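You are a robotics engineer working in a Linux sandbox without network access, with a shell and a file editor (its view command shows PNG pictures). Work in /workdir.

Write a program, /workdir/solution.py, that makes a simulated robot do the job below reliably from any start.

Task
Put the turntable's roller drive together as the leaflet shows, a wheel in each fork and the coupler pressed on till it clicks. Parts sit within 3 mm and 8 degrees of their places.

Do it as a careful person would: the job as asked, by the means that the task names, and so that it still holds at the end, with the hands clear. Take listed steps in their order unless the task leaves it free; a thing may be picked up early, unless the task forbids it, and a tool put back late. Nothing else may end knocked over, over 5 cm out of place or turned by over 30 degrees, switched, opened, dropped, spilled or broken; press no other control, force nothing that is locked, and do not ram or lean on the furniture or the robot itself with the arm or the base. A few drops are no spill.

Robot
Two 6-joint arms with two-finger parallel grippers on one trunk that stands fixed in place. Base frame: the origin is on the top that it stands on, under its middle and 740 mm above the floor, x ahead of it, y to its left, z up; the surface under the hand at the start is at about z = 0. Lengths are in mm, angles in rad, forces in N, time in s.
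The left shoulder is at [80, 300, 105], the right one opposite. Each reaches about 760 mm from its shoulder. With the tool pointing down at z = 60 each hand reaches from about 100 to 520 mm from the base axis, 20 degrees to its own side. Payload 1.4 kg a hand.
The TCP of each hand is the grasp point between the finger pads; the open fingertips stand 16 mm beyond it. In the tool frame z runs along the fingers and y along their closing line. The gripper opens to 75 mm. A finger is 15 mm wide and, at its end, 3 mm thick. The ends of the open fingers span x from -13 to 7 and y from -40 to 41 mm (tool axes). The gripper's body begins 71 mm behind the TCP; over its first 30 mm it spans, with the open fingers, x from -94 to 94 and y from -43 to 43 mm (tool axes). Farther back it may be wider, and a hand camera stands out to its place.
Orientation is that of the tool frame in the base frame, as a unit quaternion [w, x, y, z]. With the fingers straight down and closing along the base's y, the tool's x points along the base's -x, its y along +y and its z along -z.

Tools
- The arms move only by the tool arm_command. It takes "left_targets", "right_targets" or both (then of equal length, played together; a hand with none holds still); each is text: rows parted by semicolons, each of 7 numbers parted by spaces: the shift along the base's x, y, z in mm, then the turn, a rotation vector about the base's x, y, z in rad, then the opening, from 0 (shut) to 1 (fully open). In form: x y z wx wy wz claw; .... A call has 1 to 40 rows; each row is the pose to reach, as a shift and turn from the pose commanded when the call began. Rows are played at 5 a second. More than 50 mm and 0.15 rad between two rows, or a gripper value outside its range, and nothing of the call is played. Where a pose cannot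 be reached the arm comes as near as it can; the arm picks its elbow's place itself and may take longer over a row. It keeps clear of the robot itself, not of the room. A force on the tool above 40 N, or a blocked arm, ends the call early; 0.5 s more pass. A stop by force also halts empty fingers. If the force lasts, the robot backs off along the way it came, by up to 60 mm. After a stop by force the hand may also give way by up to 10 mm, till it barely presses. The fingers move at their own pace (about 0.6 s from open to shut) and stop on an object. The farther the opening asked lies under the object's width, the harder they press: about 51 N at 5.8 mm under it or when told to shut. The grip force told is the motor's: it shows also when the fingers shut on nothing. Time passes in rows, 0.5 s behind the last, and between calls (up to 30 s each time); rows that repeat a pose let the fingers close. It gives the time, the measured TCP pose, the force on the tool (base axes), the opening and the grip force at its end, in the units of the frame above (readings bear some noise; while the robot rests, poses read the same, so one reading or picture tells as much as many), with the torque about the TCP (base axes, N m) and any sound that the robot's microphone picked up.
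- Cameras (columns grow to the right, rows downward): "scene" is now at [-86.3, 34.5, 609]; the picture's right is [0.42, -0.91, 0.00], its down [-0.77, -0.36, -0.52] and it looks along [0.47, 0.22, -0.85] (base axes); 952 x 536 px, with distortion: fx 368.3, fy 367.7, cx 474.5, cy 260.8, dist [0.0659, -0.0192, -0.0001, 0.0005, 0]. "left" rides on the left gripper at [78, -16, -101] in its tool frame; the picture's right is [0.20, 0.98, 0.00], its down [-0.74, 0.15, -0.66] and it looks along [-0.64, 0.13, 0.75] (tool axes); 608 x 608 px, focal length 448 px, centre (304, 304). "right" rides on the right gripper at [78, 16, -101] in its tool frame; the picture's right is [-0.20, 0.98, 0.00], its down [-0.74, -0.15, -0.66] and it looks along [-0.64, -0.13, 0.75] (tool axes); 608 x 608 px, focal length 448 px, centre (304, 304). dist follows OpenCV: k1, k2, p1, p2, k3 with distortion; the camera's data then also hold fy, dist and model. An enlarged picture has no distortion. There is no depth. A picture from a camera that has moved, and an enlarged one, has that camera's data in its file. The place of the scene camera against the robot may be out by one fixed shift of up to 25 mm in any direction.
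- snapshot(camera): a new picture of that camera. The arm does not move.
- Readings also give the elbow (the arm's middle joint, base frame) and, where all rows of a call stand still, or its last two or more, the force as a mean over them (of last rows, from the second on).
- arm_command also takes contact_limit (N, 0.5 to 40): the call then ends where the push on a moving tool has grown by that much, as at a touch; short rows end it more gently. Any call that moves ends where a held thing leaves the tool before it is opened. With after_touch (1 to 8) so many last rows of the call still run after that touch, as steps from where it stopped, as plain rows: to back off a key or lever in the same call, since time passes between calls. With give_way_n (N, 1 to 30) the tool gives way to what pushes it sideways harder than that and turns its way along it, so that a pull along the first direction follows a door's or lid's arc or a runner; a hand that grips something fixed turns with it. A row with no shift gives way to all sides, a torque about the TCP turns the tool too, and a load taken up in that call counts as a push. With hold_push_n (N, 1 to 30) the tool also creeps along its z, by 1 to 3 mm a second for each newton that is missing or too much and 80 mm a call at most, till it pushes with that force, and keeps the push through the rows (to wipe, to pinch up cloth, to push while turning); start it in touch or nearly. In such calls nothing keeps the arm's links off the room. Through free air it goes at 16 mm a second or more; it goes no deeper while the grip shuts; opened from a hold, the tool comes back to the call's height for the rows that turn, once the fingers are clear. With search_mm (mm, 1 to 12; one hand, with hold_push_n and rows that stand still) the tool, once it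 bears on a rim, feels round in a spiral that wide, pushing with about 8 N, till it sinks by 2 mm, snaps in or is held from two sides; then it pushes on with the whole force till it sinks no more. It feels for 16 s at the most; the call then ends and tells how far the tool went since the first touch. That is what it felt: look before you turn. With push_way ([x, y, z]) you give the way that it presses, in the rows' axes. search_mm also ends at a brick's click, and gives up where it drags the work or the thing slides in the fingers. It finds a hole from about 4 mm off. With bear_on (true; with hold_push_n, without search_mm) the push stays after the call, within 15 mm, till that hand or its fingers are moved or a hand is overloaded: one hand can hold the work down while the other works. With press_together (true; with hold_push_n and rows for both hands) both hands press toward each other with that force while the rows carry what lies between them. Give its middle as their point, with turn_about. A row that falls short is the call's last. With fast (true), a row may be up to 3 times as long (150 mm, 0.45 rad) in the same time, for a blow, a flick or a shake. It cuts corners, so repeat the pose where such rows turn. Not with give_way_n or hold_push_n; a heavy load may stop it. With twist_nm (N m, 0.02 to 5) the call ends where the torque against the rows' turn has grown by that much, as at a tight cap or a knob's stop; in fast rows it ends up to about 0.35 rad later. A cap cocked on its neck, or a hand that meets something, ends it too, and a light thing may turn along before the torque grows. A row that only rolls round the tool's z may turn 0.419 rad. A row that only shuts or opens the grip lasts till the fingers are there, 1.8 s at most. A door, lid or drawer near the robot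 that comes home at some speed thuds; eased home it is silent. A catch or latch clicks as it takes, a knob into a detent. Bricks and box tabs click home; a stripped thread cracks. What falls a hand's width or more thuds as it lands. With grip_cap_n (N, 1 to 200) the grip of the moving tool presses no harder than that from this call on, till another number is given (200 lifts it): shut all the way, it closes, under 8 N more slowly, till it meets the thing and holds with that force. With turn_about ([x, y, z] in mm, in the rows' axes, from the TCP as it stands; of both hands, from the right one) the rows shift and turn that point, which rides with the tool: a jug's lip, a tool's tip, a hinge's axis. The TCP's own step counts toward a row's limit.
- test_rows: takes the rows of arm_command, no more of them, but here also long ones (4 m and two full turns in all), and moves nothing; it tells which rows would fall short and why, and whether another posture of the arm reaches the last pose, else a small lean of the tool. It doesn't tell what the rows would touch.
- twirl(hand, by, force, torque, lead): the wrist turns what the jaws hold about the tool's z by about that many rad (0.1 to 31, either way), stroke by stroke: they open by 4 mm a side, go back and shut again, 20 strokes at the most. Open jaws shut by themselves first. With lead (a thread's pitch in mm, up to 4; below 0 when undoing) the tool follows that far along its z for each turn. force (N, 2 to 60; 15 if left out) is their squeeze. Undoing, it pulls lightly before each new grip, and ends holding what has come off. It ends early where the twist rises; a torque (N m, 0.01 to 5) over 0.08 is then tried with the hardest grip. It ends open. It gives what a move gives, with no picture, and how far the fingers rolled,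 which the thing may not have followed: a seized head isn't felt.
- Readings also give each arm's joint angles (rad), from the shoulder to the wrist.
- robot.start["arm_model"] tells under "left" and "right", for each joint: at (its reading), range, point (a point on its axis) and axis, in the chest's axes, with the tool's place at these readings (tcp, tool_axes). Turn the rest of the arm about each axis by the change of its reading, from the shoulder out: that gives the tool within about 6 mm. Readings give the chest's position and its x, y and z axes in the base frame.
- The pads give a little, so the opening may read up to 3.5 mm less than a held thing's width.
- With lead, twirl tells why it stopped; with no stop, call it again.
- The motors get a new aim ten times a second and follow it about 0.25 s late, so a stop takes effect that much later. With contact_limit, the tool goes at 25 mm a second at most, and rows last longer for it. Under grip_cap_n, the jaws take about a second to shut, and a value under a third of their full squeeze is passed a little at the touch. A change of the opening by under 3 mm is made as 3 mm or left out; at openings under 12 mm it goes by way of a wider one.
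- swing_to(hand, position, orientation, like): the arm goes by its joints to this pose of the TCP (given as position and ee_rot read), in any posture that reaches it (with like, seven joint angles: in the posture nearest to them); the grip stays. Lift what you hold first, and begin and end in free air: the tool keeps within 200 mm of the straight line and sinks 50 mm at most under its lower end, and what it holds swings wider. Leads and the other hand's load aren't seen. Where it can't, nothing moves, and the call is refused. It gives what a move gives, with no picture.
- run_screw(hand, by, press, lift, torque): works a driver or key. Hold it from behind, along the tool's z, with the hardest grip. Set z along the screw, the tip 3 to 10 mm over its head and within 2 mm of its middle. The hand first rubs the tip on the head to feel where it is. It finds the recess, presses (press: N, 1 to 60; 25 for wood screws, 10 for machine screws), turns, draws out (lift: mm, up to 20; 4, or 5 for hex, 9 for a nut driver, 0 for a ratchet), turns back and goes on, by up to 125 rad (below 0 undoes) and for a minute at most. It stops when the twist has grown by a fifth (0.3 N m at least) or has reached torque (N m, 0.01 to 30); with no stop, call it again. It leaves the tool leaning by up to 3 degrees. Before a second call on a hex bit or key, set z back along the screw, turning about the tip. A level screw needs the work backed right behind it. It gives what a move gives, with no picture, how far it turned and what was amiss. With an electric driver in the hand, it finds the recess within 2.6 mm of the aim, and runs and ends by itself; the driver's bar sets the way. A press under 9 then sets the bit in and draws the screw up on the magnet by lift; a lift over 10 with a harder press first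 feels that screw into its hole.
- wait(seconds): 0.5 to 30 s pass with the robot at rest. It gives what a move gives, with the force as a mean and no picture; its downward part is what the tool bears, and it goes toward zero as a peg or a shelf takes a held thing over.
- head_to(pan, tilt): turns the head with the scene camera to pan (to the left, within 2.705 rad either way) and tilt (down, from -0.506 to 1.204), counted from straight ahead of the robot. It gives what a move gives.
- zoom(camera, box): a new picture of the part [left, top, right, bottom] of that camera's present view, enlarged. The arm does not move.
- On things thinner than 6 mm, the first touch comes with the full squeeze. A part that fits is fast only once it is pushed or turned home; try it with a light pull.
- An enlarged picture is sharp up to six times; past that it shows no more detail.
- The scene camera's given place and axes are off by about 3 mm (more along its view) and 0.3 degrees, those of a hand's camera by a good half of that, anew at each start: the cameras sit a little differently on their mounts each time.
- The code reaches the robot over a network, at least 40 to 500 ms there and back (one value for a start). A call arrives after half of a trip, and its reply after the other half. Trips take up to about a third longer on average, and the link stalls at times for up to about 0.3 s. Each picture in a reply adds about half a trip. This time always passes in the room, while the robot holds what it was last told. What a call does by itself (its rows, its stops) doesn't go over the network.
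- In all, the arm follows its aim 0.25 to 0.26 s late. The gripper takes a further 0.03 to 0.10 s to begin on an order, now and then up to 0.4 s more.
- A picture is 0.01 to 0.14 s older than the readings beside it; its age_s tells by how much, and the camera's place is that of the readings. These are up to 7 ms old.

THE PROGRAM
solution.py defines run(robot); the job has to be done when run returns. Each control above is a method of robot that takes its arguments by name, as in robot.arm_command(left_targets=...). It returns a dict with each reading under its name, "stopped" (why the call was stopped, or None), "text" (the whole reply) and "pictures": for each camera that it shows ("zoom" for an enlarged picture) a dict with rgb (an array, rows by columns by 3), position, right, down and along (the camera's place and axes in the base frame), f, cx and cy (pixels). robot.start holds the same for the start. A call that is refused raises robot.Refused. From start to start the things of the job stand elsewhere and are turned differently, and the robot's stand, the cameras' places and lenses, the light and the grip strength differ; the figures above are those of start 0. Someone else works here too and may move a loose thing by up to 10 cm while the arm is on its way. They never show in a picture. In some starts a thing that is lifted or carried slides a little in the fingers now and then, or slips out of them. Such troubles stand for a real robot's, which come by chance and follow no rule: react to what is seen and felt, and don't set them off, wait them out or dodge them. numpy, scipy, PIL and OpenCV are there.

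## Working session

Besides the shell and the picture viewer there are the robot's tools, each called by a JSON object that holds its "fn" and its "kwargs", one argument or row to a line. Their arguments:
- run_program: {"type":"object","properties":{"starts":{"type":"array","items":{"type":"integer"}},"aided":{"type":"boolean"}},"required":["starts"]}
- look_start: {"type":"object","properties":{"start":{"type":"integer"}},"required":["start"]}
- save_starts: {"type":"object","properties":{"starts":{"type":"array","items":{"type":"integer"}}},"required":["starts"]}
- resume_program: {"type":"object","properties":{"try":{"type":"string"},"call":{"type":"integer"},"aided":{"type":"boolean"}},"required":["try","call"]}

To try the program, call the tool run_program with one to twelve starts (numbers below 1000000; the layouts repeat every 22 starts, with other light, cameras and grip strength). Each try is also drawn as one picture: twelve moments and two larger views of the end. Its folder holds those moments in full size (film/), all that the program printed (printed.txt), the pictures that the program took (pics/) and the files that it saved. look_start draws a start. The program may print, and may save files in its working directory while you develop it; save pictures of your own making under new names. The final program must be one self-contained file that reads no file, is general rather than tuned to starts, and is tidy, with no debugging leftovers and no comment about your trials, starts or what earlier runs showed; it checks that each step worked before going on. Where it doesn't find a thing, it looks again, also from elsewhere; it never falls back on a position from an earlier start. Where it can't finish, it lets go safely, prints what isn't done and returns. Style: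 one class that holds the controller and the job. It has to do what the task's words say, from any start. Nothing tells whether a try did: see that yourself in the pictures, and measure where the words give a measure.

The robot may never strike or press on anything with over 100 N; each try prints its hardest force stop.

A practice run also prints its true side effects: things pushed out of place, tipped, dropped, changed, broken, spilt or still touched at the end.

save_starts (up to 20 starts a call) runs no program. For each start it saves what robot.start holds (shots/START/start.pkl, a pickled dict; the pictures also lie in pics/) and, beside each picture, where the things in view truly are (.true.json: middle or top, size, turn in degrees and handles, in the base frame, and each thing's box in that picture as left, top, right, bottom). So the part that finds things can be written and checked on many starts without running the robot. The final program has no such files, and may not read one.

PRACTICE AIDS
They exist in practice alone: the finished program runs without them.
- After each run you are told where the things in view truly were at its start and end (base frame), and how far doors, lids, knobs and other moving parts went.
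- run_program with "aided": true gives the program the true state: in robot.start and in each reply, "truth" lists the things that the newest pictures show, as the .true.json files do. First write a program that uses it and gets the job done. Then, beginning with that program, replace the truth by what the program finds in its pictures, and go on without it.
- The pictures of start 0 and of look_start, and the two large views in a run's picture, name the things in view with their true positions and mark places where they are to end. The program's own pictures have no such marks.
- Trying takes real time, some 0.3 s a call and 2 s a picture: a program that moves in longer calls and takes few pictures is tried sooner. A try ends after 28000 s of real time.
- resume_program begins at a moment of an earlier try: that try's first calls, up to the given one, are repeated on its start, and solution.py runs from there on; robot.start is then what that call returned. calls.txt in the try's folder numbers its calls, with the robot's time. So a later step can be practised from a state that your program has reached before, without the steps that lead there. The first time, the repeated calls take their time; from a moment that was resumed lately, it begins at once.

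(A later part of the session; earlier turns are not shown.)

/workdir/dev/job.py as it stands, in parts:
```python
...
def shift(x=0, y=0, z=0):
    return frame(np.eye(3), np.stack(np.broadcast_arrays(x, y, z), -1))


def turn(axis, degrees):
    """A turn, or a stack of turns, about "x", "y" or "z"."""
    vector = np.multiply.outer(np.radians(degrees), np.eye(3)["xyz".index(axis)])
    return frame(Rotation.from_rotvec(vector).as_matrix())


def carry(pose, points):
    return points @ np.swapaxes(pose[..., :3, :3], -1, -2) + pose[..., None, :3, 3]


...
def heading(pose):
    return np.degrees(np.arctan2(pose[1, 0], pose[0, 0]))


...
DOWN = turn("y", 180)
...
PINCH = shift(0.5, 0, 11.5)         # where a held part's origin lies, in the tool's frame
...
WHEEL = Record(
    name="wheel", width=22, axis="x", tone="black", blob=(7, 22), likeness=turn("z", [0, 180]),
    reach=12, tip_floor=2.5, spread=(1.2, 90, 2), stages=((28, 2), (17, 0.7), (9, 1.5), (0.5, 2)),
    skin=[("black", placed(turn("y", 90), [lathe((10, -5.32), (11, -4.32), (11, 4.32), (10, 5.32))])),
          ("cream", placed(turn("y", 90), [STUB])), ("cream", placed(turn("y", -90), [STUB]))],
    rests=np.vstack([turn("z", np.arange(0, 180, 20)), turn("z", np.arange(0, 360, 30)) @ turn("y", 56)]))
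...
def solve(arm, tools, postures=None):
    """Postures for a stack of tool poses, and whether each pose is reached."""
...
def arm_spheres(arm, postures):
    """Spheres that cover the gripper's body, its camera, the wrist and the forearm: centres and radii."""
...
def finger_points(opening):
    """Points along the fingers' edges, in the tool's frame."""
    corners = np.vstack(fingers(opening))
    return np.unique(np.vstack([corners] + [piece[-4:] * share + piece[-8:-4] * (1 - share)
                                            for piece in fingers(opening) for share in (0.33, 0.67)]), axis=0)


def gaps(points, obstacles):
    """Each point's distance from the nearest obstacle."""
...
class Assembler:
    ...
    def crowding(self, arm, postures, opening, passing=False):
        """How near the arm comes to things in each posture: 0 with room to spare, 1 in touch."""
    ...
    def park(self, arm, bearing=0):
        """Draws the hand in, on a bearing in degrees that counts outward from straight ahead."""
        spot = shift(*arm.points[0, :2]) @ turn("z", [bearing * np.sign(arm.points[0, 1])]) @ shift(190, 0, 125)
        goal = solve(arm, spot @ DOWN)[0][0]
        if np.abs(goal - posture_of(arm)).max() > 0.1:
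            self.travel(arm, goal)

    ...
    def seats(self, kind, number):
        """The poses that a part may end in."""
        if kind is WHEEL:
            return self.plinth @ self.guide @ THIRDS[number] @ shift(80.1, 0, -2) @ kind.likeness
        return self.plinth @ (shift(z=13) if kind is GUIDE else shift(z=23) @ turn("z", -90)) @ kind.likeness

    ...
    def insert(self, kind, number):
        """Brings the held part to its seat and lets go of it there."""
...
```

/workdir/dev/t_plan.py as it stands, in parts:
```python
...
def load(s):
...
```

```bash
cd /workdir/runs/011_start1; head -90 log.txt; tail -3 log.txt; ls ov | head -30
```

```text
[0 0s] park left 62.10862499218124
[2 7s]    follow l [148.53 467.8  113.6 ] err [-0.02  0.31  0.1 ] dq [-0.  2. -2.  1.  0. -3.] F [0.9, 1.6, 0.7] w 75.0
[2 7s] park right 0.5156620156177408
[4 12s]    follow r [ 247.26 -302.39  113.33] err [-2.13 -0.68 -0.17] dq [-5. -7.  7.  2. -2. -3.] F [1.2, 0.4, 0.5] w 75.0
[4 12s] let_go
[4 12s] find_plinth
[5 12s]    TRUTH pli[323, 360, 30]-80/0 gui[353, 619, 8]25/0 whe[308, 21, 11]44/0 whe[206, 163, 11]-41/0 cou[394, 78, 9]179/0
[5 12s]    fit plinth 0.00 [ 180. -178.   35.] h27.0 t[0. 0.] moved [0. 0. 0.] [0. 0. 0.]
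[5 12s]    fit plinth 0.02 [ 274.58 -104.39    5.49] h43.5 t[0.02 0.01] moved [ 28.58   9.61 -29.51] [-0.01  0.02  7.49]
[5 12s]    fit plinth 0.05 [279.71 152.38  11.28] h9.7 t[ 0.14 -0.11] moved [  9.71   2.38 -23.72] [0.11 0.14 0.7 ]
[5 12s]    fit plinth 0.74 [309.77 352.18  51.02] h10.3 t[-0.27 -0.09] moved [-8.23 -5.82 16.02] [ 0.09 -0.27  1.35]
[5 12s]    fit leaflet 0.69 [482.15 335.08   0.47] h1.9 t[-0.18 -0.5 ] moved [ 0.37 -3.1   0.47] [ 0.5  -0.19  1.89]
[6 17s]    follow l [288.55 345.01 117.6 ] err [-1.42 -1.86 -0.9 ] dq [ 3. -4.  8. -1. -5.  1.] F [-2.5, 0.4, -1.3] w 75.0
[6 17s] calibrate left
[7 17s]    TRUTH pli[323, 360, 30]-80/0 gui[353, 619, 8]25/0 whe[308, 21, 11]44/0 whe[206, 163, 11]-41/0 cou[394, 78, 9]179/0
[8 17s]    fit fingers 0.84 [288.12 345.06 130.46] h-165.0 t[-0.23 -0.37] moved [-0.94 -0.15  1.36] [-0.05  0.1   0.1 ]
[9 17s]    TRUTH pli[323, 360, 30]-80/0 gui[353, 619, 8]25/0 whe[308, 21, 11]44/0 whe[206, 163, 11]-41/0 cou[394, 78, 9]179/0
[9 17s]    fit plinth 0.65 [323.58 354.21  34.85] h7.6 t[0.77 2.48] moved [-1.19 -0.47 -0.15] [-2.59  0.99 -2.71]
[9 17s]    bias [ 0.01 -0.03 -0.06 -1.17  2.25 -0.  ] plinth [328.52 365.66  35.29] h7.6 t[0.01 0.03]
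[9 17s] fetch roller guide 
[9 17s] find roller guide
[10 17s]    TRUTH pli[323, 360, 30]-80/0 gui[353, 619, 8]25/0 whe[308, 21, 11]44/0 whe[206, 163, 11]-41/0 cou[394, 78, 9]179/0
[11 17s]    fit roller guide 0.06 [407.11  87.36   5.26] h90.9 t[21.11 -0.44] moved [13.11 -0.14 -7.74] [ 1.59 21.58  5.97]
[12 17s]    fit roller guide 0.11 [205.46  59.72  58.98] h29.8 t[2.14 0.31] moved [-22.04  -0.78  45.98] [-0.31  2.14 -0.17]
[13 17s]    fit roller guide 0.09 [213.47  -9.46  40.26] h90.4 t[-8.23 -0.26] moved [-14.03  -0.96  27.26] [ 0.24 -8.26  0.35]
[13 17s]    fit roller guide 0.10 [230.59  -9.07  19.93] h89.7 t[19.23 -1.63] moved [ 1.59 -0.57  6.93] [ 2.52 19.53  4.96]
[14 17s]    fit roller guide 0.07 [219.16   6.33  28.67] h90.4 t[-7.25 -0.74] moved [-8.34 -1.67 15.67] [ 0.72 -7.27  0.32]
[14 17s]    fit roller guide 0.08 [215.57   6.06  40.93] h90.7 t[ 7.32 -0.51] moved [-16.43  -1.94  27.93] [ 0.24  7.35 -4.28]
[14 17s] park left 0
[15 26s]    follow l [248.69 300.05 114.81] err [-0.71  0.05  1.31] dq [ 0. -5. -1.  4.  0. -0.] F [0.8, 1.4, -0.1] w 75.0
[15 26s] park right 0
[17 28s]    TRUTH pli[323, 360, 30]-80/0 gui[353, 619, 8]25/0 whe[308, 21, 11]44/0 whe[206, 163, 11]-41/0 cou[394, 78, 9]179/0
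[18 28s]    fit roller guide 0.03 [407.31  87.5    0.11] h85.9 t[ 5.85 -1.18] moved [ 13.31  -0.   -12.89] [1.23 5.85 0.95]
[18 28s]    fit roller guide 0.05 [406.86  87.6    6.21] h91.7 t[20.31 -0.96] moved [12.86  0.1  -6.79] [ 1.34 20.74  1.95]
[18 28s]    fit roller guide 0.06 [409.89  81.7    2.44] h31.7 t[19.88  0.9 ] moved [ 15.89   0.2  -10.56] [-1.77 20.25 -4.77]
[18 28s]    fit roller guide 0.06 [412.08  87.37  -0.31] h101.6 t[20.27 -4.65] moved [  7.58  -0.13 -13.31] [ 6.22 20.37  8.04]
[19 28s]    fit roller guide 0.11 [432.99 600.85  17.31] h54.3 t[-0.41  4.49] moved [-3.01 -2.65  4.31] [-4.49 -0.44 -0.6 ]
[20 28s]    fit roller guide 0.09 [ 504.04 -348.72    6.84] h-0.1 t[  0.32 -11.87] moved [ 5.04 -5.72 -6.16] [11.95  0.34 -0.15]
[20 28s]    fit roller guide 0.11 [ 487.88 -356.59   -3.95] h20.6 t[  0.11 -46.42] moved [ -3.62   1.41 -16.95] [54.03  3.61 -6.83]
[21 28s]    fit roller guide 0.03 [323.45 538.36   3.48] h59.8 t[ 2.77 -3.48] moved [ 4.45  5.36 -9.52] [ 3.48  2.78 -0.14]
[21 28s]    fit roller guide 0.07 [313.54 534.26  15.33] h54.9 t[ 1.44 -0.36] moved [-0.96 -1.74  2.33] [ 0.36  1.44 -0.15]
[23 35s]    TRUTH pli[323, 360, 30]-80/0 gui[353, 619, 8]25/0 whe[308, 21, 11]44/0 whe[206, 163, 11]-41/0 cou[394, 78, 9]179/0
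[24 35s]    fit roller guide 0.05 [413.13  88.24  -0.58] h36.3 t[19.46  4.09] moved [ 17.63   3.74 -13.58] [-5.06 19.68 -5.01]
[24 35s]    fit roller guide 0.05 [408.23  92.85   4.96] h97.4 t[19.84  1.15] moved [12.73  2.35 -8.04] [ 0.17 20.31  7.54]
[25 35s]    fit roller guide 0.07 [218.07  54.71  32.78] h30.0 t[-4.22 -0.12] moved [-10.93   0.21  19.78] [ 0.12 -4.22 -0.04]
[25 35s]    fit roller guide 0.12 [248.22  54.04  -2.75] h33.3 t[31.37 -3.24] moved [  5.72  -0.46 -15.75] [ 4.41 33.1   3.27]
[26 35s]    fit roller guide 0.11 [206.61 -14.89  57.25] h91.5 t[ 4.51 -2.48] moved [-22.39  -0.39  44.25] [2.54 4.48 1.59]
[26 35s] park left -45
[27 42s]    follow l [192.68 166.81 112.34] err [-1.22  0.8  -1.16] dq [-3. -0.  6. -0. -5.  2.] F [1.0, 1.4, 0.2] w 75.0
[27 42s] park right 0
[29 45s]    TRUTH pli[323, 360, 30]-80/0 gui[353, 619, 8]25/0 whe[308, 21, 11]44/0 whe[206, 163, 11]-41/0 cou[394, 78, 9]179/0
[30 45s]    fit roller guide 0.06 [407.02  87.69   5.89] h91.6 t[19.74  0.08] moved [11.52  0.19 -7.11] [ 1.1  20.14  6.63]
[30 45s]    fit roller guide 0.06 [407.04  87.67   5.86] h92.2 t[19.85 -0.2 ] moved [11.54  0.17 -7.14] [ 0.64 20.26  2.41]
[31 45s]    fit roller guide 0.35 [366.58 609.69  13.55] h114.9 t[ 0.31 -0.17] moved [-0.42 -1.31  0.55] [ 0.16  0.31 -0.14]
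[31 45s]    fit roller guide 0.35 [366.52 609.65  13.63] h-5.1 t[ 0.26 -0.16] moved [-0.48 -1.35  0.63] [ 0.15  0.27 -5.12]
[32 45s]    fit roller guide 0.09 [ 500.53 -345.59   10.68] h-0.4 t[ 0.61 -7.19] moved [ 1.53 -2.59 -2.32] [ 7.21  0.64 -0.48]
[33 45s]    fit roller guide 0.05 [324.78 539.84   2.34] h60.4 t[ 1.42 -2.73] moved [  5.78   6.84 -10.66] [2.74 1.41 0.46]
[33 45s]    fit roller guide 0.08 [316.75 537.68  11.44] h55.0 t[ 3.05 -1.22] moved [ 2.25  1.68 -1.56] [ 1.21  3.05 -0.06]
[35 52s]    TRUTH pli[323, 360, 30]-80/0 gui[353, 619, 8]25/0 whe[308, 21, 11]44/0 whe[206, 163, 11]-41/0 cou[394, 78, 9]179/0
[36 52s]    fit roller guide 0.05 [413.6   88.57  -1.27] h35.9 t[19.52  4.93] moved [ 18.1    4.07 -14.27] [-5.97 19.69 -5.32]
[36 52s]    fit roller guide 0.06 [408.31  92.88   4.85] h97.1 t[19.83  0.15] moved [12.81  2.38 -8.15] [ 0.3  20.25  2.54]
[36 52s]    fit roller guide 0.07 [409.76  93.21   3.06] h97.0 t[19.59 -0.19] moved [14.26  2.71 -9.94] [ 2.37 19.9  12.32]
[37 52s]    fit roller guide 0.06 [213.04  54.83  42.16] h30.1 t[-5.14  0.04] moved [-15.96   0.33  29.16] [-0.03 -5.15 -0.02]
[37 52s]    fit roller guide 0.13 [246.75  54.13  -0.07] h33.6 t[31.65 -3.27] moved [  4.25  -0.37 -13.07] [ 4.49 33.44  3.39]
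[38 52s]    fit roller guide 0.09 [217.45   5.17  34.34] h92.3 t[-0.89 -4.24] moved [-11.55  -5.83  21.34] [ 4.22 -0.97  2.26]
[38 52s]    fit roller guide 0.10 [209.98   2.43  49.06] h91.8 t[-1.85 -2.92] moved [-14.52  -8.57  36.06] [ 2.81 -2.02  6.73]
[39 52s]    fit roller guide 0.09 [217.9  -10.46  34.44] h92.2 t[ 1.98 -3.77] moved [-11.1   -4.96  21.44] [3.81 1.9  2.25]
[39 52s]    fit roller guide 0.10 [232.39  -5.08   9.58] h90.2 t[23.35 -0.17] moved [ 7.89  0.42 -3.42] [ 1.27 24.03  5.13]
[39 52s] park left 50
[40 62s]    follow l [180.62 445.88 113.39] err [-1.09  0.71 -0.11] dq [ 6. -0.  1. -0. 13. -0.] F [-0.5, -0.9, -0.9] w 75.0
[40 62s] park right -40
[41 66s]    follow r [ 204.12 -176.74  113.52] err [-0.95  1.45  0.02] dq [ 0.  0. -0. -0. -9.  3.] F [0.5, -0.8, 0.1] w 75.0
[43 68s]    TRUTH pli[323, 360, 30]-80/0 gui[353, 619, 8]25/0 whe[308, 21, 11]44/0 whe[206, 163, 11]-41/0 cou[394, 78, 9]179/0
[44 68s]    fit roller guide 0.06 [406.02  87.63   7.34] h91.4 t[20.23 -0.93] moved [10.52  0.13 -5.66] [ 1.26 20.66  1.71]
[45 68s]    fit roller guide 0.13 [717.08 704.97  11.66] h96.6 t[19.85 -2.17] moved [ 2.08 -0.53 -1.34] [ 3.53 20.1   7.34]
[45 68s]    fit roller guide 0.15 [721.75 710.52   7.49] h99.1 t[-9.4  -8.07] moved [ 3.75  3.52 -5.51] [ 7.85 -9.71  3.45]
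[45 68s]    fit roller guide 0.27 [716.41 703.74  12.21] h83.4 t[33.24  1.49] moved [ 4.41 -0.26 -0.79] [-2.73 35.4  -3.56]
[46 68s]    fit roller guide 0.08 [216.36  -9.58  38.87] h90.9 t[ 6.71 -0.52] moved [-11.14  -1.08  25.87] [0.58 6.72 0.9 ]
[46 68s]    fit roller guide 0.09 [229.77  -9.07  20.85] h89.7 t[16.18 -2.42] moved [ 0.77 -0.57  7.85] [ 3.17 16.29  4.99]
[47 68s]    fit roller guide 0.05 [419.33 582.68  25.35] h30.0 t[5.58 3.03] moved [-9.17 -8.82 12.35] [-3.04  5.59 -0.05]
[49 75s]    TRUTH pli[323, 360, 30]-80/0 gui[353, 619, 8]25/0 whe[308, 21, 11]44/0 whe[206, 163, 11]-41/0 cou[394, 78, 9]179/0
[50 75s]    fit roller guide 0.05 [412.38  88.27   0.38] h36.3 t[19.05  5.54] moved [ 16.88   3.77 -12.62] [-6.47 19.2  -4.75]
[50 75s]    fit roller guide 0.06 [406.69  92.57   6.86] h97.0 t[20.   -0.51] moved [11.19  2.07 -6.14] [ 0.97 20.42  2.49]
[51 75s]    fit roller guide 0.11 [206.11 -14.64  58.52] h90.5 t[ 6.37 -0.55] moved [-22.89  -0.14  45.52] [0.58 6.38 0.52]
[52 75s]    fit roller guide 0.10 [212.54  54.82  46.12] h29.8 t[ 4.98 -0.08] moved [-16.46   0.32  33.12] [ 0.07  4.98 -0.31]
[52 75s] !! TROUBLE in find no loose roller guide is to be seen
[52 75s] let_go
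[52 75s] fetch roller guide 
[52 75s] find roller guide
[53 75s]    TRUTH pli[323, 360, 30]-80/0 gui[353, 619, 8]25/0 whe[308, 21, 11]44/0 whe[206, 163, 11]-41/0 cou[394, 78, 9]179/0
[520 784s] park left
[521 792s]    follow l [249.54 300.51 112.14] err [ 0.14  0.51 -1.36] dq [-5.  7.  1. -1. -5. -9.] F [0.8, 0.0, -1.2] w 75.0
[521 792s] END real 919 s, cpu 155
0005_leaflet.jpg
0005_plinth.jpg
0008_fingers.jpg
0009_plinth.jpg
0011_guide.jpg
0012_guide.jpg
0013_guide.jpg
0014_guide.jpg
0018_guide.jpg
0019_guide.jpg
0020_guide.jpg
0021_guide.jpg
0024_guide.jpg
0025_guide.jpg
0026_guide.jpg
0030_guide.jpg
0031_guide.jpg
0032_guide.jpg
0033_guide.jpg
0036_guide.jpg
0037_guide.jpg
0038_guide.jpg
0039_guide.jpg
0044_guide.jpg
0045_guide.jpg
0046_guide.jpg
0047_guide.jpg
0050_guide.jpg
0051_guide.jpg
0052_guide.jpg
```

View /workdir/runs/011_start1/film.png

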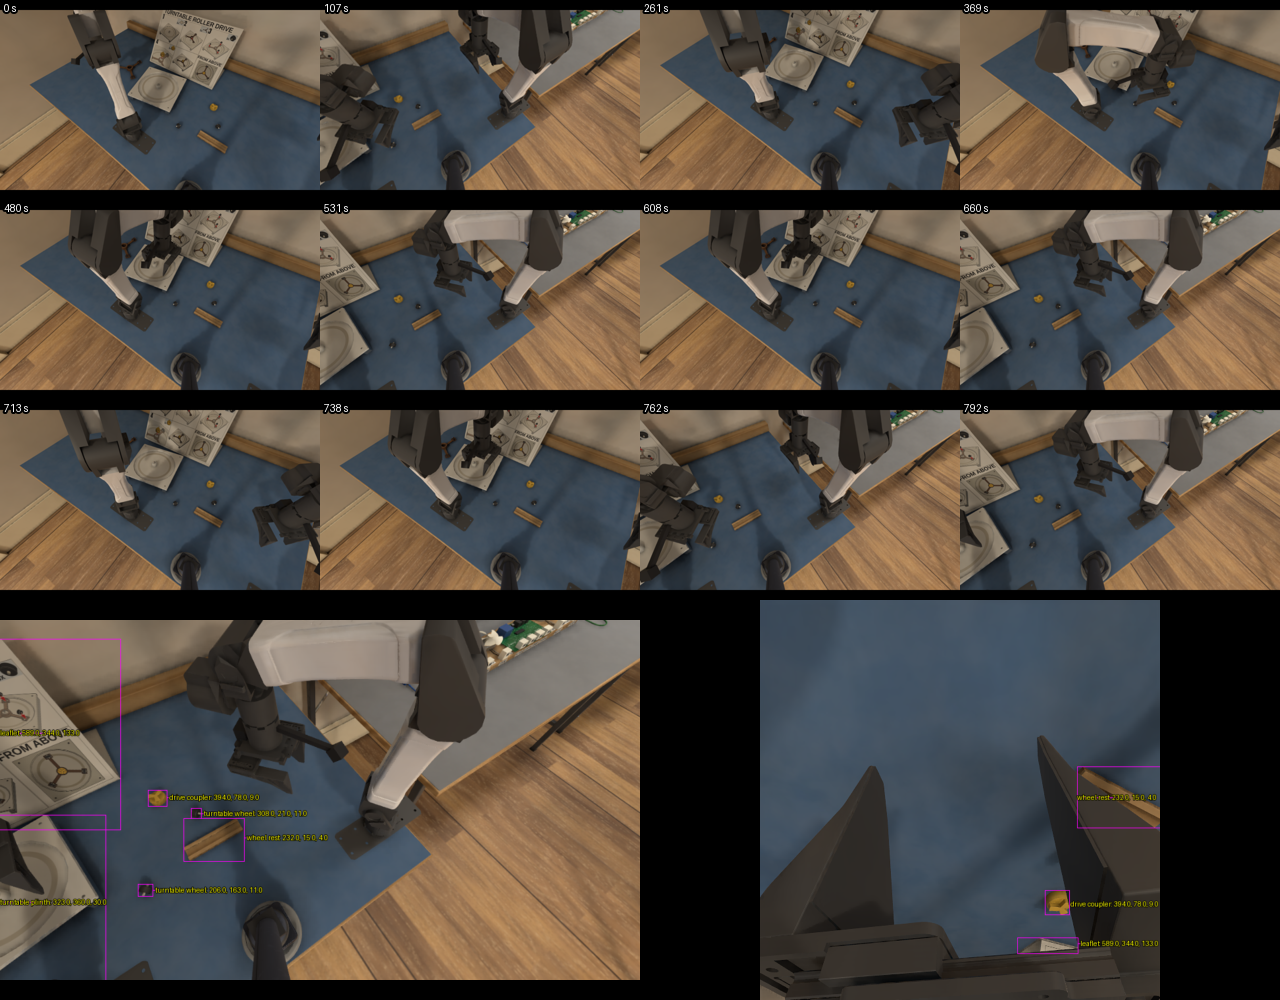

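View /workdir/runs/011_start1/ov/0031_guide.jpg

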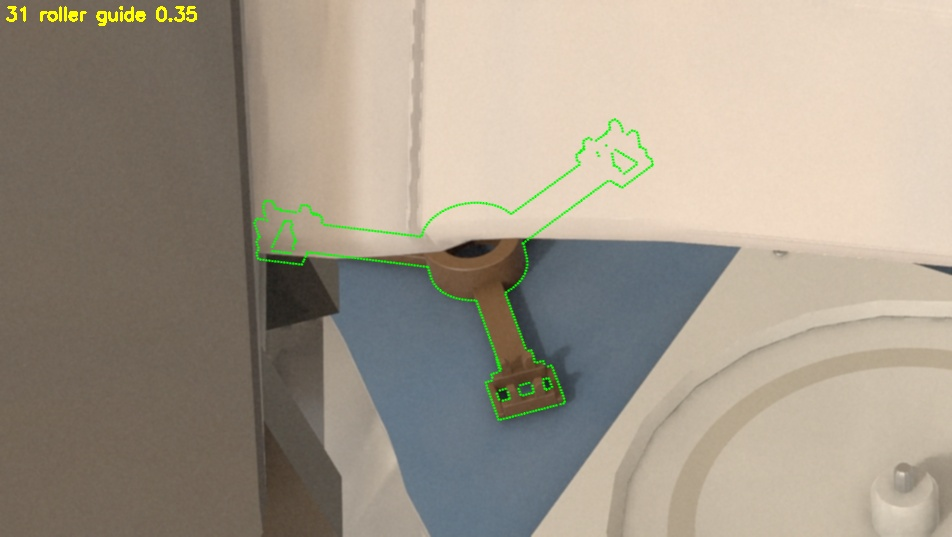

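View /workdir/runs/011_start1/ov/0009_plinth.jpg

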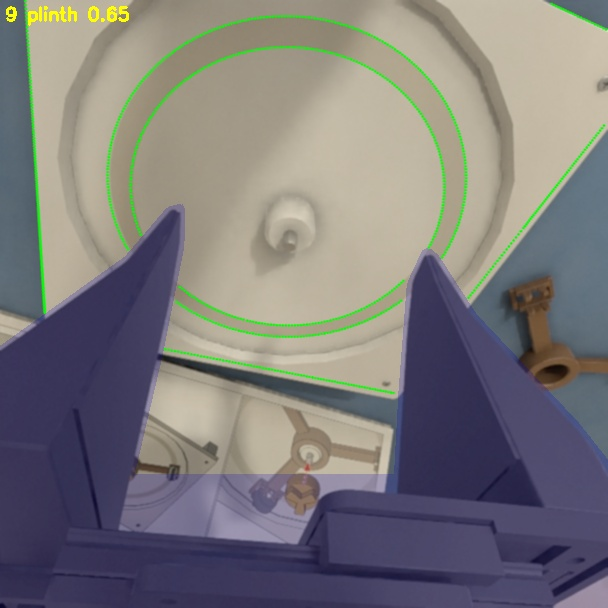

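```bash
cd /workdir; export OMP_NUM_THREADS=1; cat > /tmp/b.py <<'E'
import sys; sys.path.insert(0,'/workdir/dev')
from t_plan import *
for s in range(22):
    job,parts=load(s); m=job.main; sg=np.sign(m.points[0,1])
    f=lambda p:'%d@%d'%(norm(p[:2]-m.points[0,:2]),sg*np.degrees(np.arctan2(*(p[:2]-m.points[0,:2])[::-1])))
    print(s,m.side[0],'start',[round(np.degrees(-a.reading[0])*np.sign(a.points[0,1])) for a in job.arms],'pl',f(job.plinth[:3,3]),'h%d'%heading(job.plinth),'lf',(inv(job.plinth)@job.leaflet)[:2,3].round(),round(heading(job.leaflet)),' '.join(k.name[:2]+f(T[:3,3]) for k,T in parts))
E
python /tmp/b.py
```

```text
0 l start [-1, 1] pl 184@-9 h1 lf [179.  86.] -10 ro321@60 wh383@-47 wh343@-42 wh263@-80 co189@-113
1 l start [62, 1] pl 269@12 h9 lf [182. -12.] 0 ro427@45 wh373@-48 wh200@-43 co401@-33
2 r start [-1, -62] pl 220@-21 h-16 lf [174. 167.] 9 ro424@-69 wh359@33 wh331@39 wh240@81 co132@74
3 l start [-1, 1] pl 258@-9 h-8 lf [170.  65.] 0 ro322@51 wh265@-83 wh531@-53 wh309@-50 co412@-56
4 l start [-1, 0] pl 247@-17 h-1 lf [206. -68.] 1 ro192@66 wh202@-77 wh252@-65 wh436@-30 co608@-52
5 l start [-1, 0] pl 220@-9 h-2 lf [224. -52.] -1 ro309@51 wh551@-66 wh261@-70 wh376@-44 co318@-46
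6 r start [-12, 1] pl 289@-26 h43 lf [ 188. -128.] 47 ro423@-70 wh499@7 wh339@2 co427@-2
7 l start [-1, 1] pl 273@-10 h11 lf [164. -71.] 1 ro369@37 wh273@-53 wh519@-63 wh347@-38 co433@-51
8 l start [-1, 0] pl 191@-19 h-2 lf [211.  61.] 1 ro282@62 wh207@-83 wh309@-78 wh403@-48 co227@-116
9 l start [-1, 1] pl 289@-19 h-7 lf [153.  59.] 4 ro306@45 wh155@-82 wh303@-74 wh509@-43 co223@-78
10 r start [-12, -62] pl 254@-17 h50 lf [179. -99.] 36 ro370@-68 wh532@7 wh376@3 wh446@36 co597@10
11 l start [-1, 1] pl 241@-12 h8 lf [178. 115.] -4 ro267@44 wh460@-30 wh364@-39 wh402@-48 co241@-67
12 l start [-1, 0] pl 281@-1 h5 lf [161.  76.] 1 ro349@62 wh348@-78 wh353@-35 wh221@-74 co391@-44
13 l start [-1, 1] pl 257@-3 h-2 lf [161.  44.] 2 ro361@52 wh370@-50 wh267@-62 wh345@-44 co212@-52
14 l start [0, 1] pl 308@-18 h-3 lf [152.  20.] 1 ro325@25 wh431@-38 wh223@-56 wh490@-34 co534@-71
15 l start [-1, 1] pl 219@7 h1 lf [224.  83.] 0 ro434@47 wh342@-23 wh426@-28 wh344@-77 co236@-62
16 l start [-1, 1] pl 244@-7 h6 lf [196.  -4.] -2 ro334@44 wh372@-43 wh225@-61 wh481@-41 co457@-50
17 l start [-1, 1] pl 332@-32 h-1 lf [158.   0.] 3 ro285@24 wh445@-78 wh531@-57 wh643@-74 co343@-86
18 l start [-1, 1] pl 204@-6 h-16 lf [157.  81.] 4 ro244@69 wh406@-43 wh206@-96 wh332@-36 co248@-80
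19 l start [0, 0] pl 244@-32 h0 lf [185.  40.] 1 ro291@25 wh362@-54 wh447@-86 wh324@-77 co443@-53
20 l start [-1, 1] pl 175@-6 h0 lf [184.  34.] -8 ro281@68 wh382@-84 wh236@-67 wh461@-75 co413@-52
21 l start [-1, 1] pl 231@7 h2 lf [170.  13.] -7 ro435@52 wh331@-71 wh142@-93 wh283@-28 co200@-67
```

View /workdir/dev/sheet0.png

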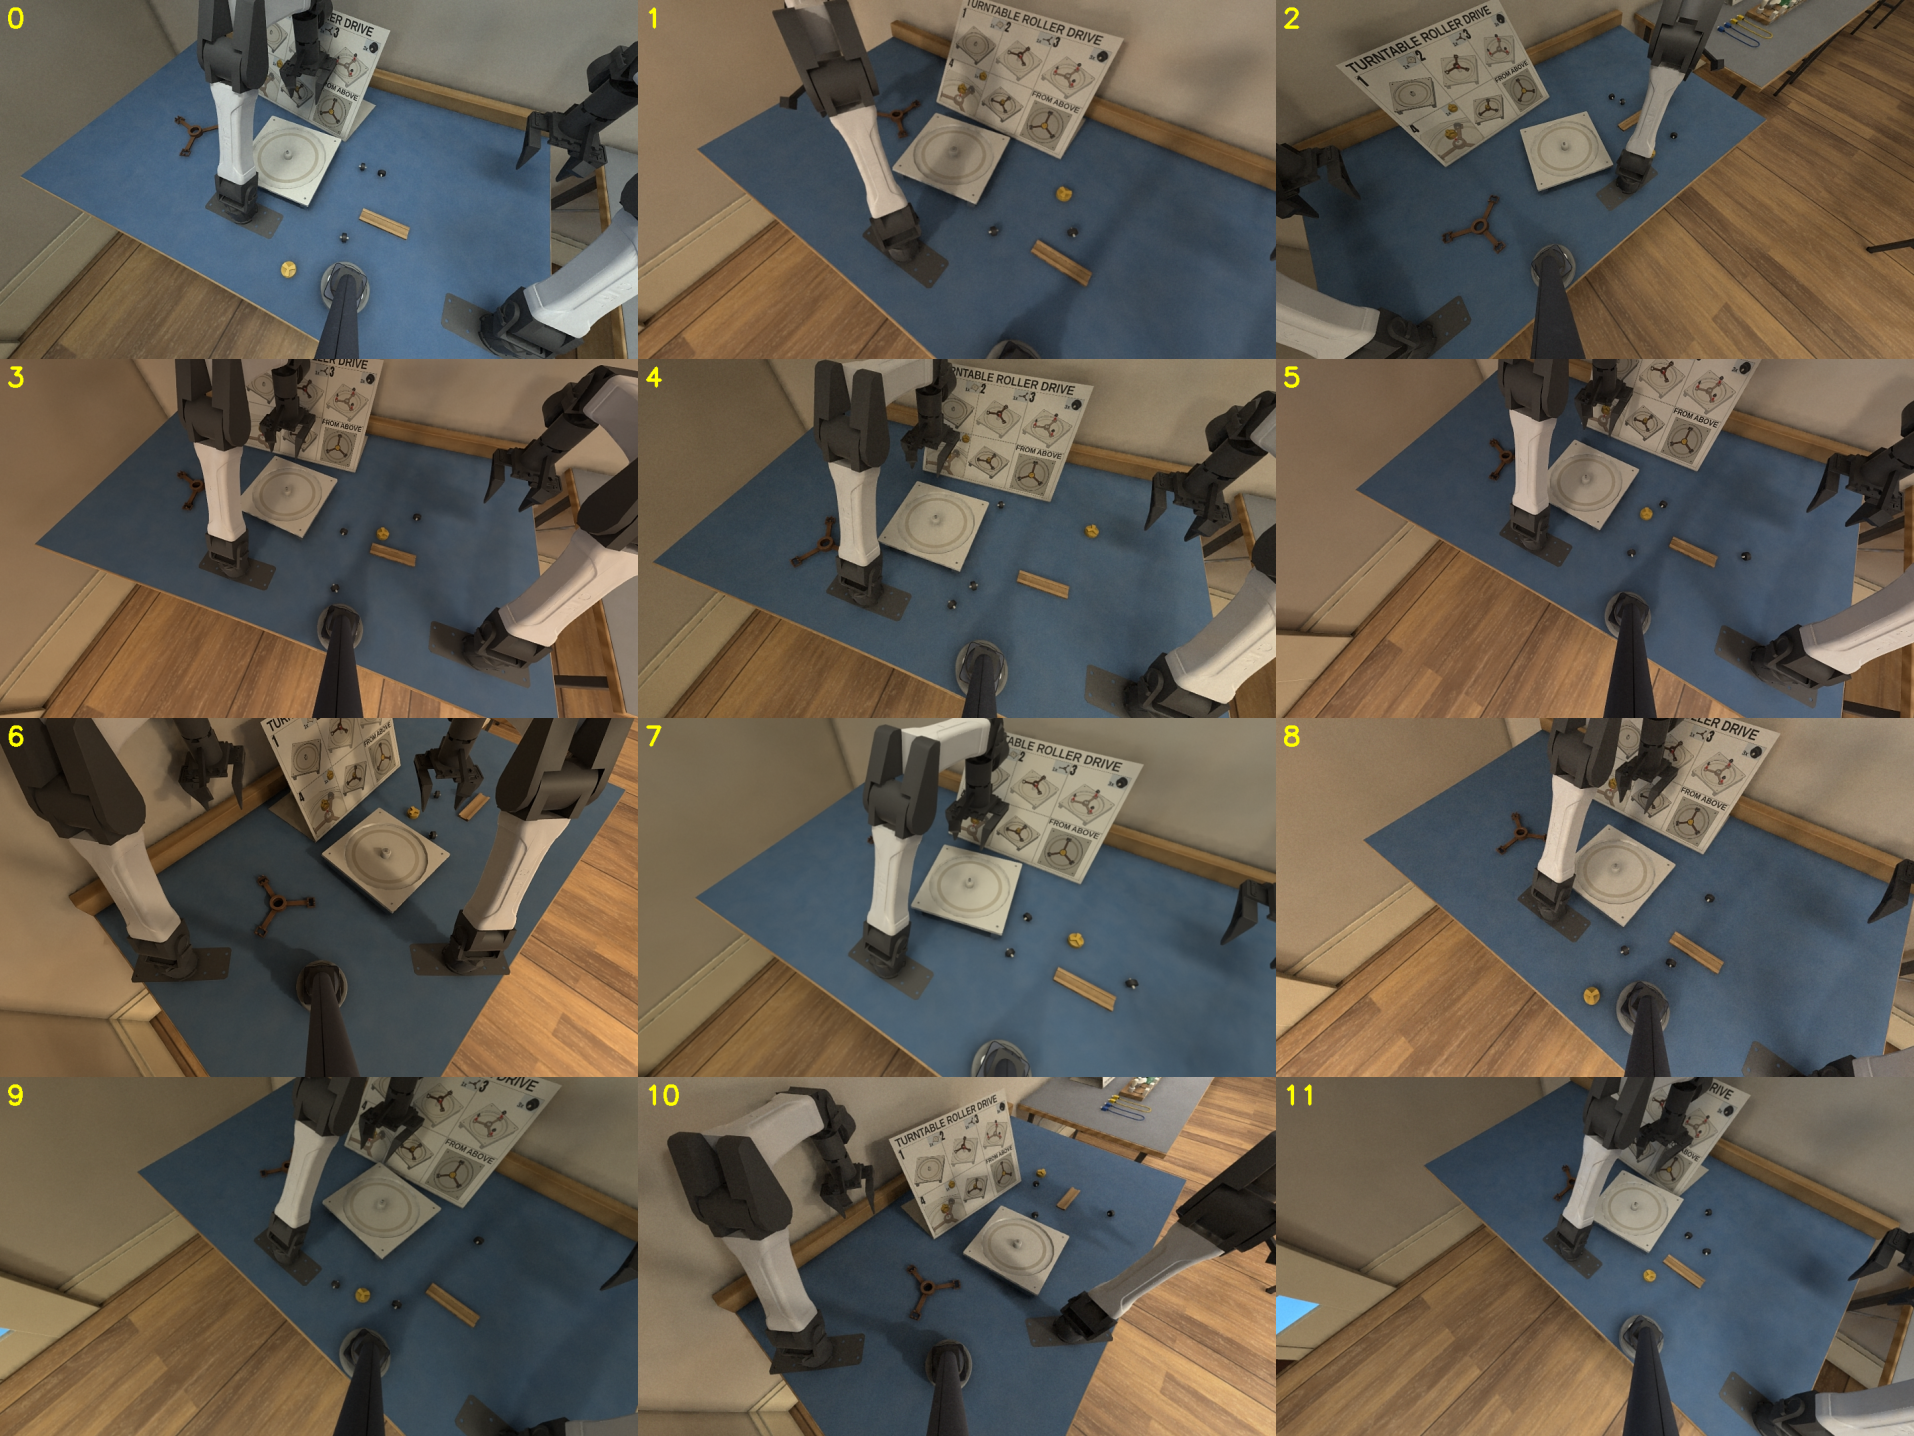

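```bash
cd /workdir; export OMP_NUM_THREADS=1; cat > /tmp/b.py <<'E'
import sys; sys.path.insert(0,'/workdir/dev')
from t_plan import *
for s in (17,14,9,6,7,10,1):
    job,parts=load(s); m=job.main
    for a in job.arms: job.park(a,0)
    tools=job.seats(WHEEL,0)@DOWN@inv(PINCH)
    ob=[(job.leaflet @ turn("y", 30) @ shift(60, 0, 152), (65, 215, 157), 0)]
    for T in tools:
        q,ok=solve(m,T[None]); c,r=arm_spheres(m,q); q2,ok2=solve(m,shift(z=[50])@T,q)
        print(s,ok,ok2,q[0],q2[0],(gaps(c,ob)-r)[0].round(),gaps(carry(T,finger_points(22)),ob).min().round(), job.crowding(m,q,22))
print(m.limits)
E
python /tmp/b.py
```

```text
17 [ True] [False] [0.42 0.71 1.13 1.3  1.57 0.39] [0.42 0.73 0.89 1.51 1.57 0.39] [ 47.  44.  72.  68.  96.  92.  82. 102. 157. 190.  58. 261. 222. 182. 131.] 60.0 [0.]
17 [False] [False] [ 0.53  0.36  1.67  1.11  1.57 -2.03] [ 0.53  0.33  1.5   1.3   1.57 -2.03] [185. 164. 164. 143. 143. 122. 166. 186. 121.  84. 144. 350. 309. 268. 214.] 77.0 [0.]
14 [ True] [ True] [0.24 0.64 1.24 1.26 1.57 0.19] [0.24 0.65 1.03 1.46 1.57 0.19] [ 43.  40.  67.  64.  91.  89.  78.  98. 153. 186.  51. 275. 230. 185. 127.] 57.0 [0.]
14 [False] [False] [ 0.33  0.26  1.8   1.08  1.57 -2.03] [ 0.33  0.23  1.64  1.27  1.57 -2.03] [186. 157. 169. 140. 151. 122. 167. 187. 131. 103. 140. 372. 324. 277. 215.] 73.0 [0.]
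9 [ True] [ True] [0.28 0.57 1.37 1.21 1.57 0.16] [0.28 0.56 1.17 1.41 1.57 0.16] [ 55.  47.  79.  71. 103.  95.  87. 107. 161. 195.  61. 283. 238. 194. 136.] 64.0 [0.]
9 [False] [False] [ 0.36  0.19  1.89  1.06  1.57 -2.03] [ 0.36  0.16  1.73  1.26  1.57 -2.03] [196. 169. 177. 151. 158. 132. 176. 196. 137. 105. 151. 377. 330. 284. 225.] 81.0 [0.]
6 [ True] [ True] [ 0.55  0.56  1.37  1.21  1.57 -0.2 ] [ 0.55  0.56  1.18  1.4   1.57 -0.2 ] [ 65.  62.  89.  86. 113. 110. 100. 120. 175. 206.  93. 300. 254. 208. 149.] 79.0 [0.]
6 [False] [False] [ 0.56  0.13  1.96  1.05  1.57 -2.03] [ 0.56  0.09  1.8   1.25  1.57 -2.03] [167. 208. 163. 203. 158. 198. 195. 215. 193. 190. 188. 406. 357. 307. 244.] 95.0 [1.]
7 [ True] [ True] [0.07 0.48 1.49 1.17 1.57 0.28] [0.07 0.47 1.31 1.36 1.57 0.28] [ 58.  66.  82.  90. 106. 114.  98. 118. 172. 201.  69. 307. 258. 209. 147.] 75.0 [0.]
7 [False] [False] [ 0.17  0.14  1.95  1.05  1.57 -2.03] [ 0.17  0.11  1.78  1.25  1.57 -2.03] [200. 167. 186. 153. 171. 138. 182. 202. 153. 131. 154. 395. 345. 295. 230.] 92.0 [0.]
10 [ True] [ True] [ 0.49  0.38  1.64  1.12  1.57 -0.38] [ 0.49  0.36  1.47  1.31  1.57 -0.38] [ 78.  88. 102. 112. 125. 135. 119. 139. 192. 228. 111. 330. 281. 231. 168.] 96.0 [0.]
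10 [False] [False] [ 0.47 -0.07  2.16  1.05  1.57 -2.03] [ 0.47 -0.1   1.99  1.25  1.57 -2.03] [199. 238. 191. 231. 184. 224. 224. 244. 215. 208. 216. 438. 388. 337. 272.] 113.0 [1.]
1 [ True] [ True] [-0.21  0.49  1.47  1.17  1.57 -0.03] [-0.21  0.48  1.29  1.37  1.57 -0.03] [ 64.  71.  88.  95. 112. 119. 104. 124. 177. 207.  76. 309. 261. 214. 152.] 81.0 [0.]
1 [False] [False] [-0.27  0.1   1.99  1.05  1.57  2.03] [-0.27  0.07  1.83  1.25  1.57  2.03] [185. 216. 168. 199. 152. 183. 196. 216. 164. 118. 169. 407. 358. 308. 245.] 98.0 [0.]
[[-2.58 -1.54  0.03 -1.54  0.03 -2.06]
 [ 3.02  2.06  3.05  1.54  3.11  2.06]]
```

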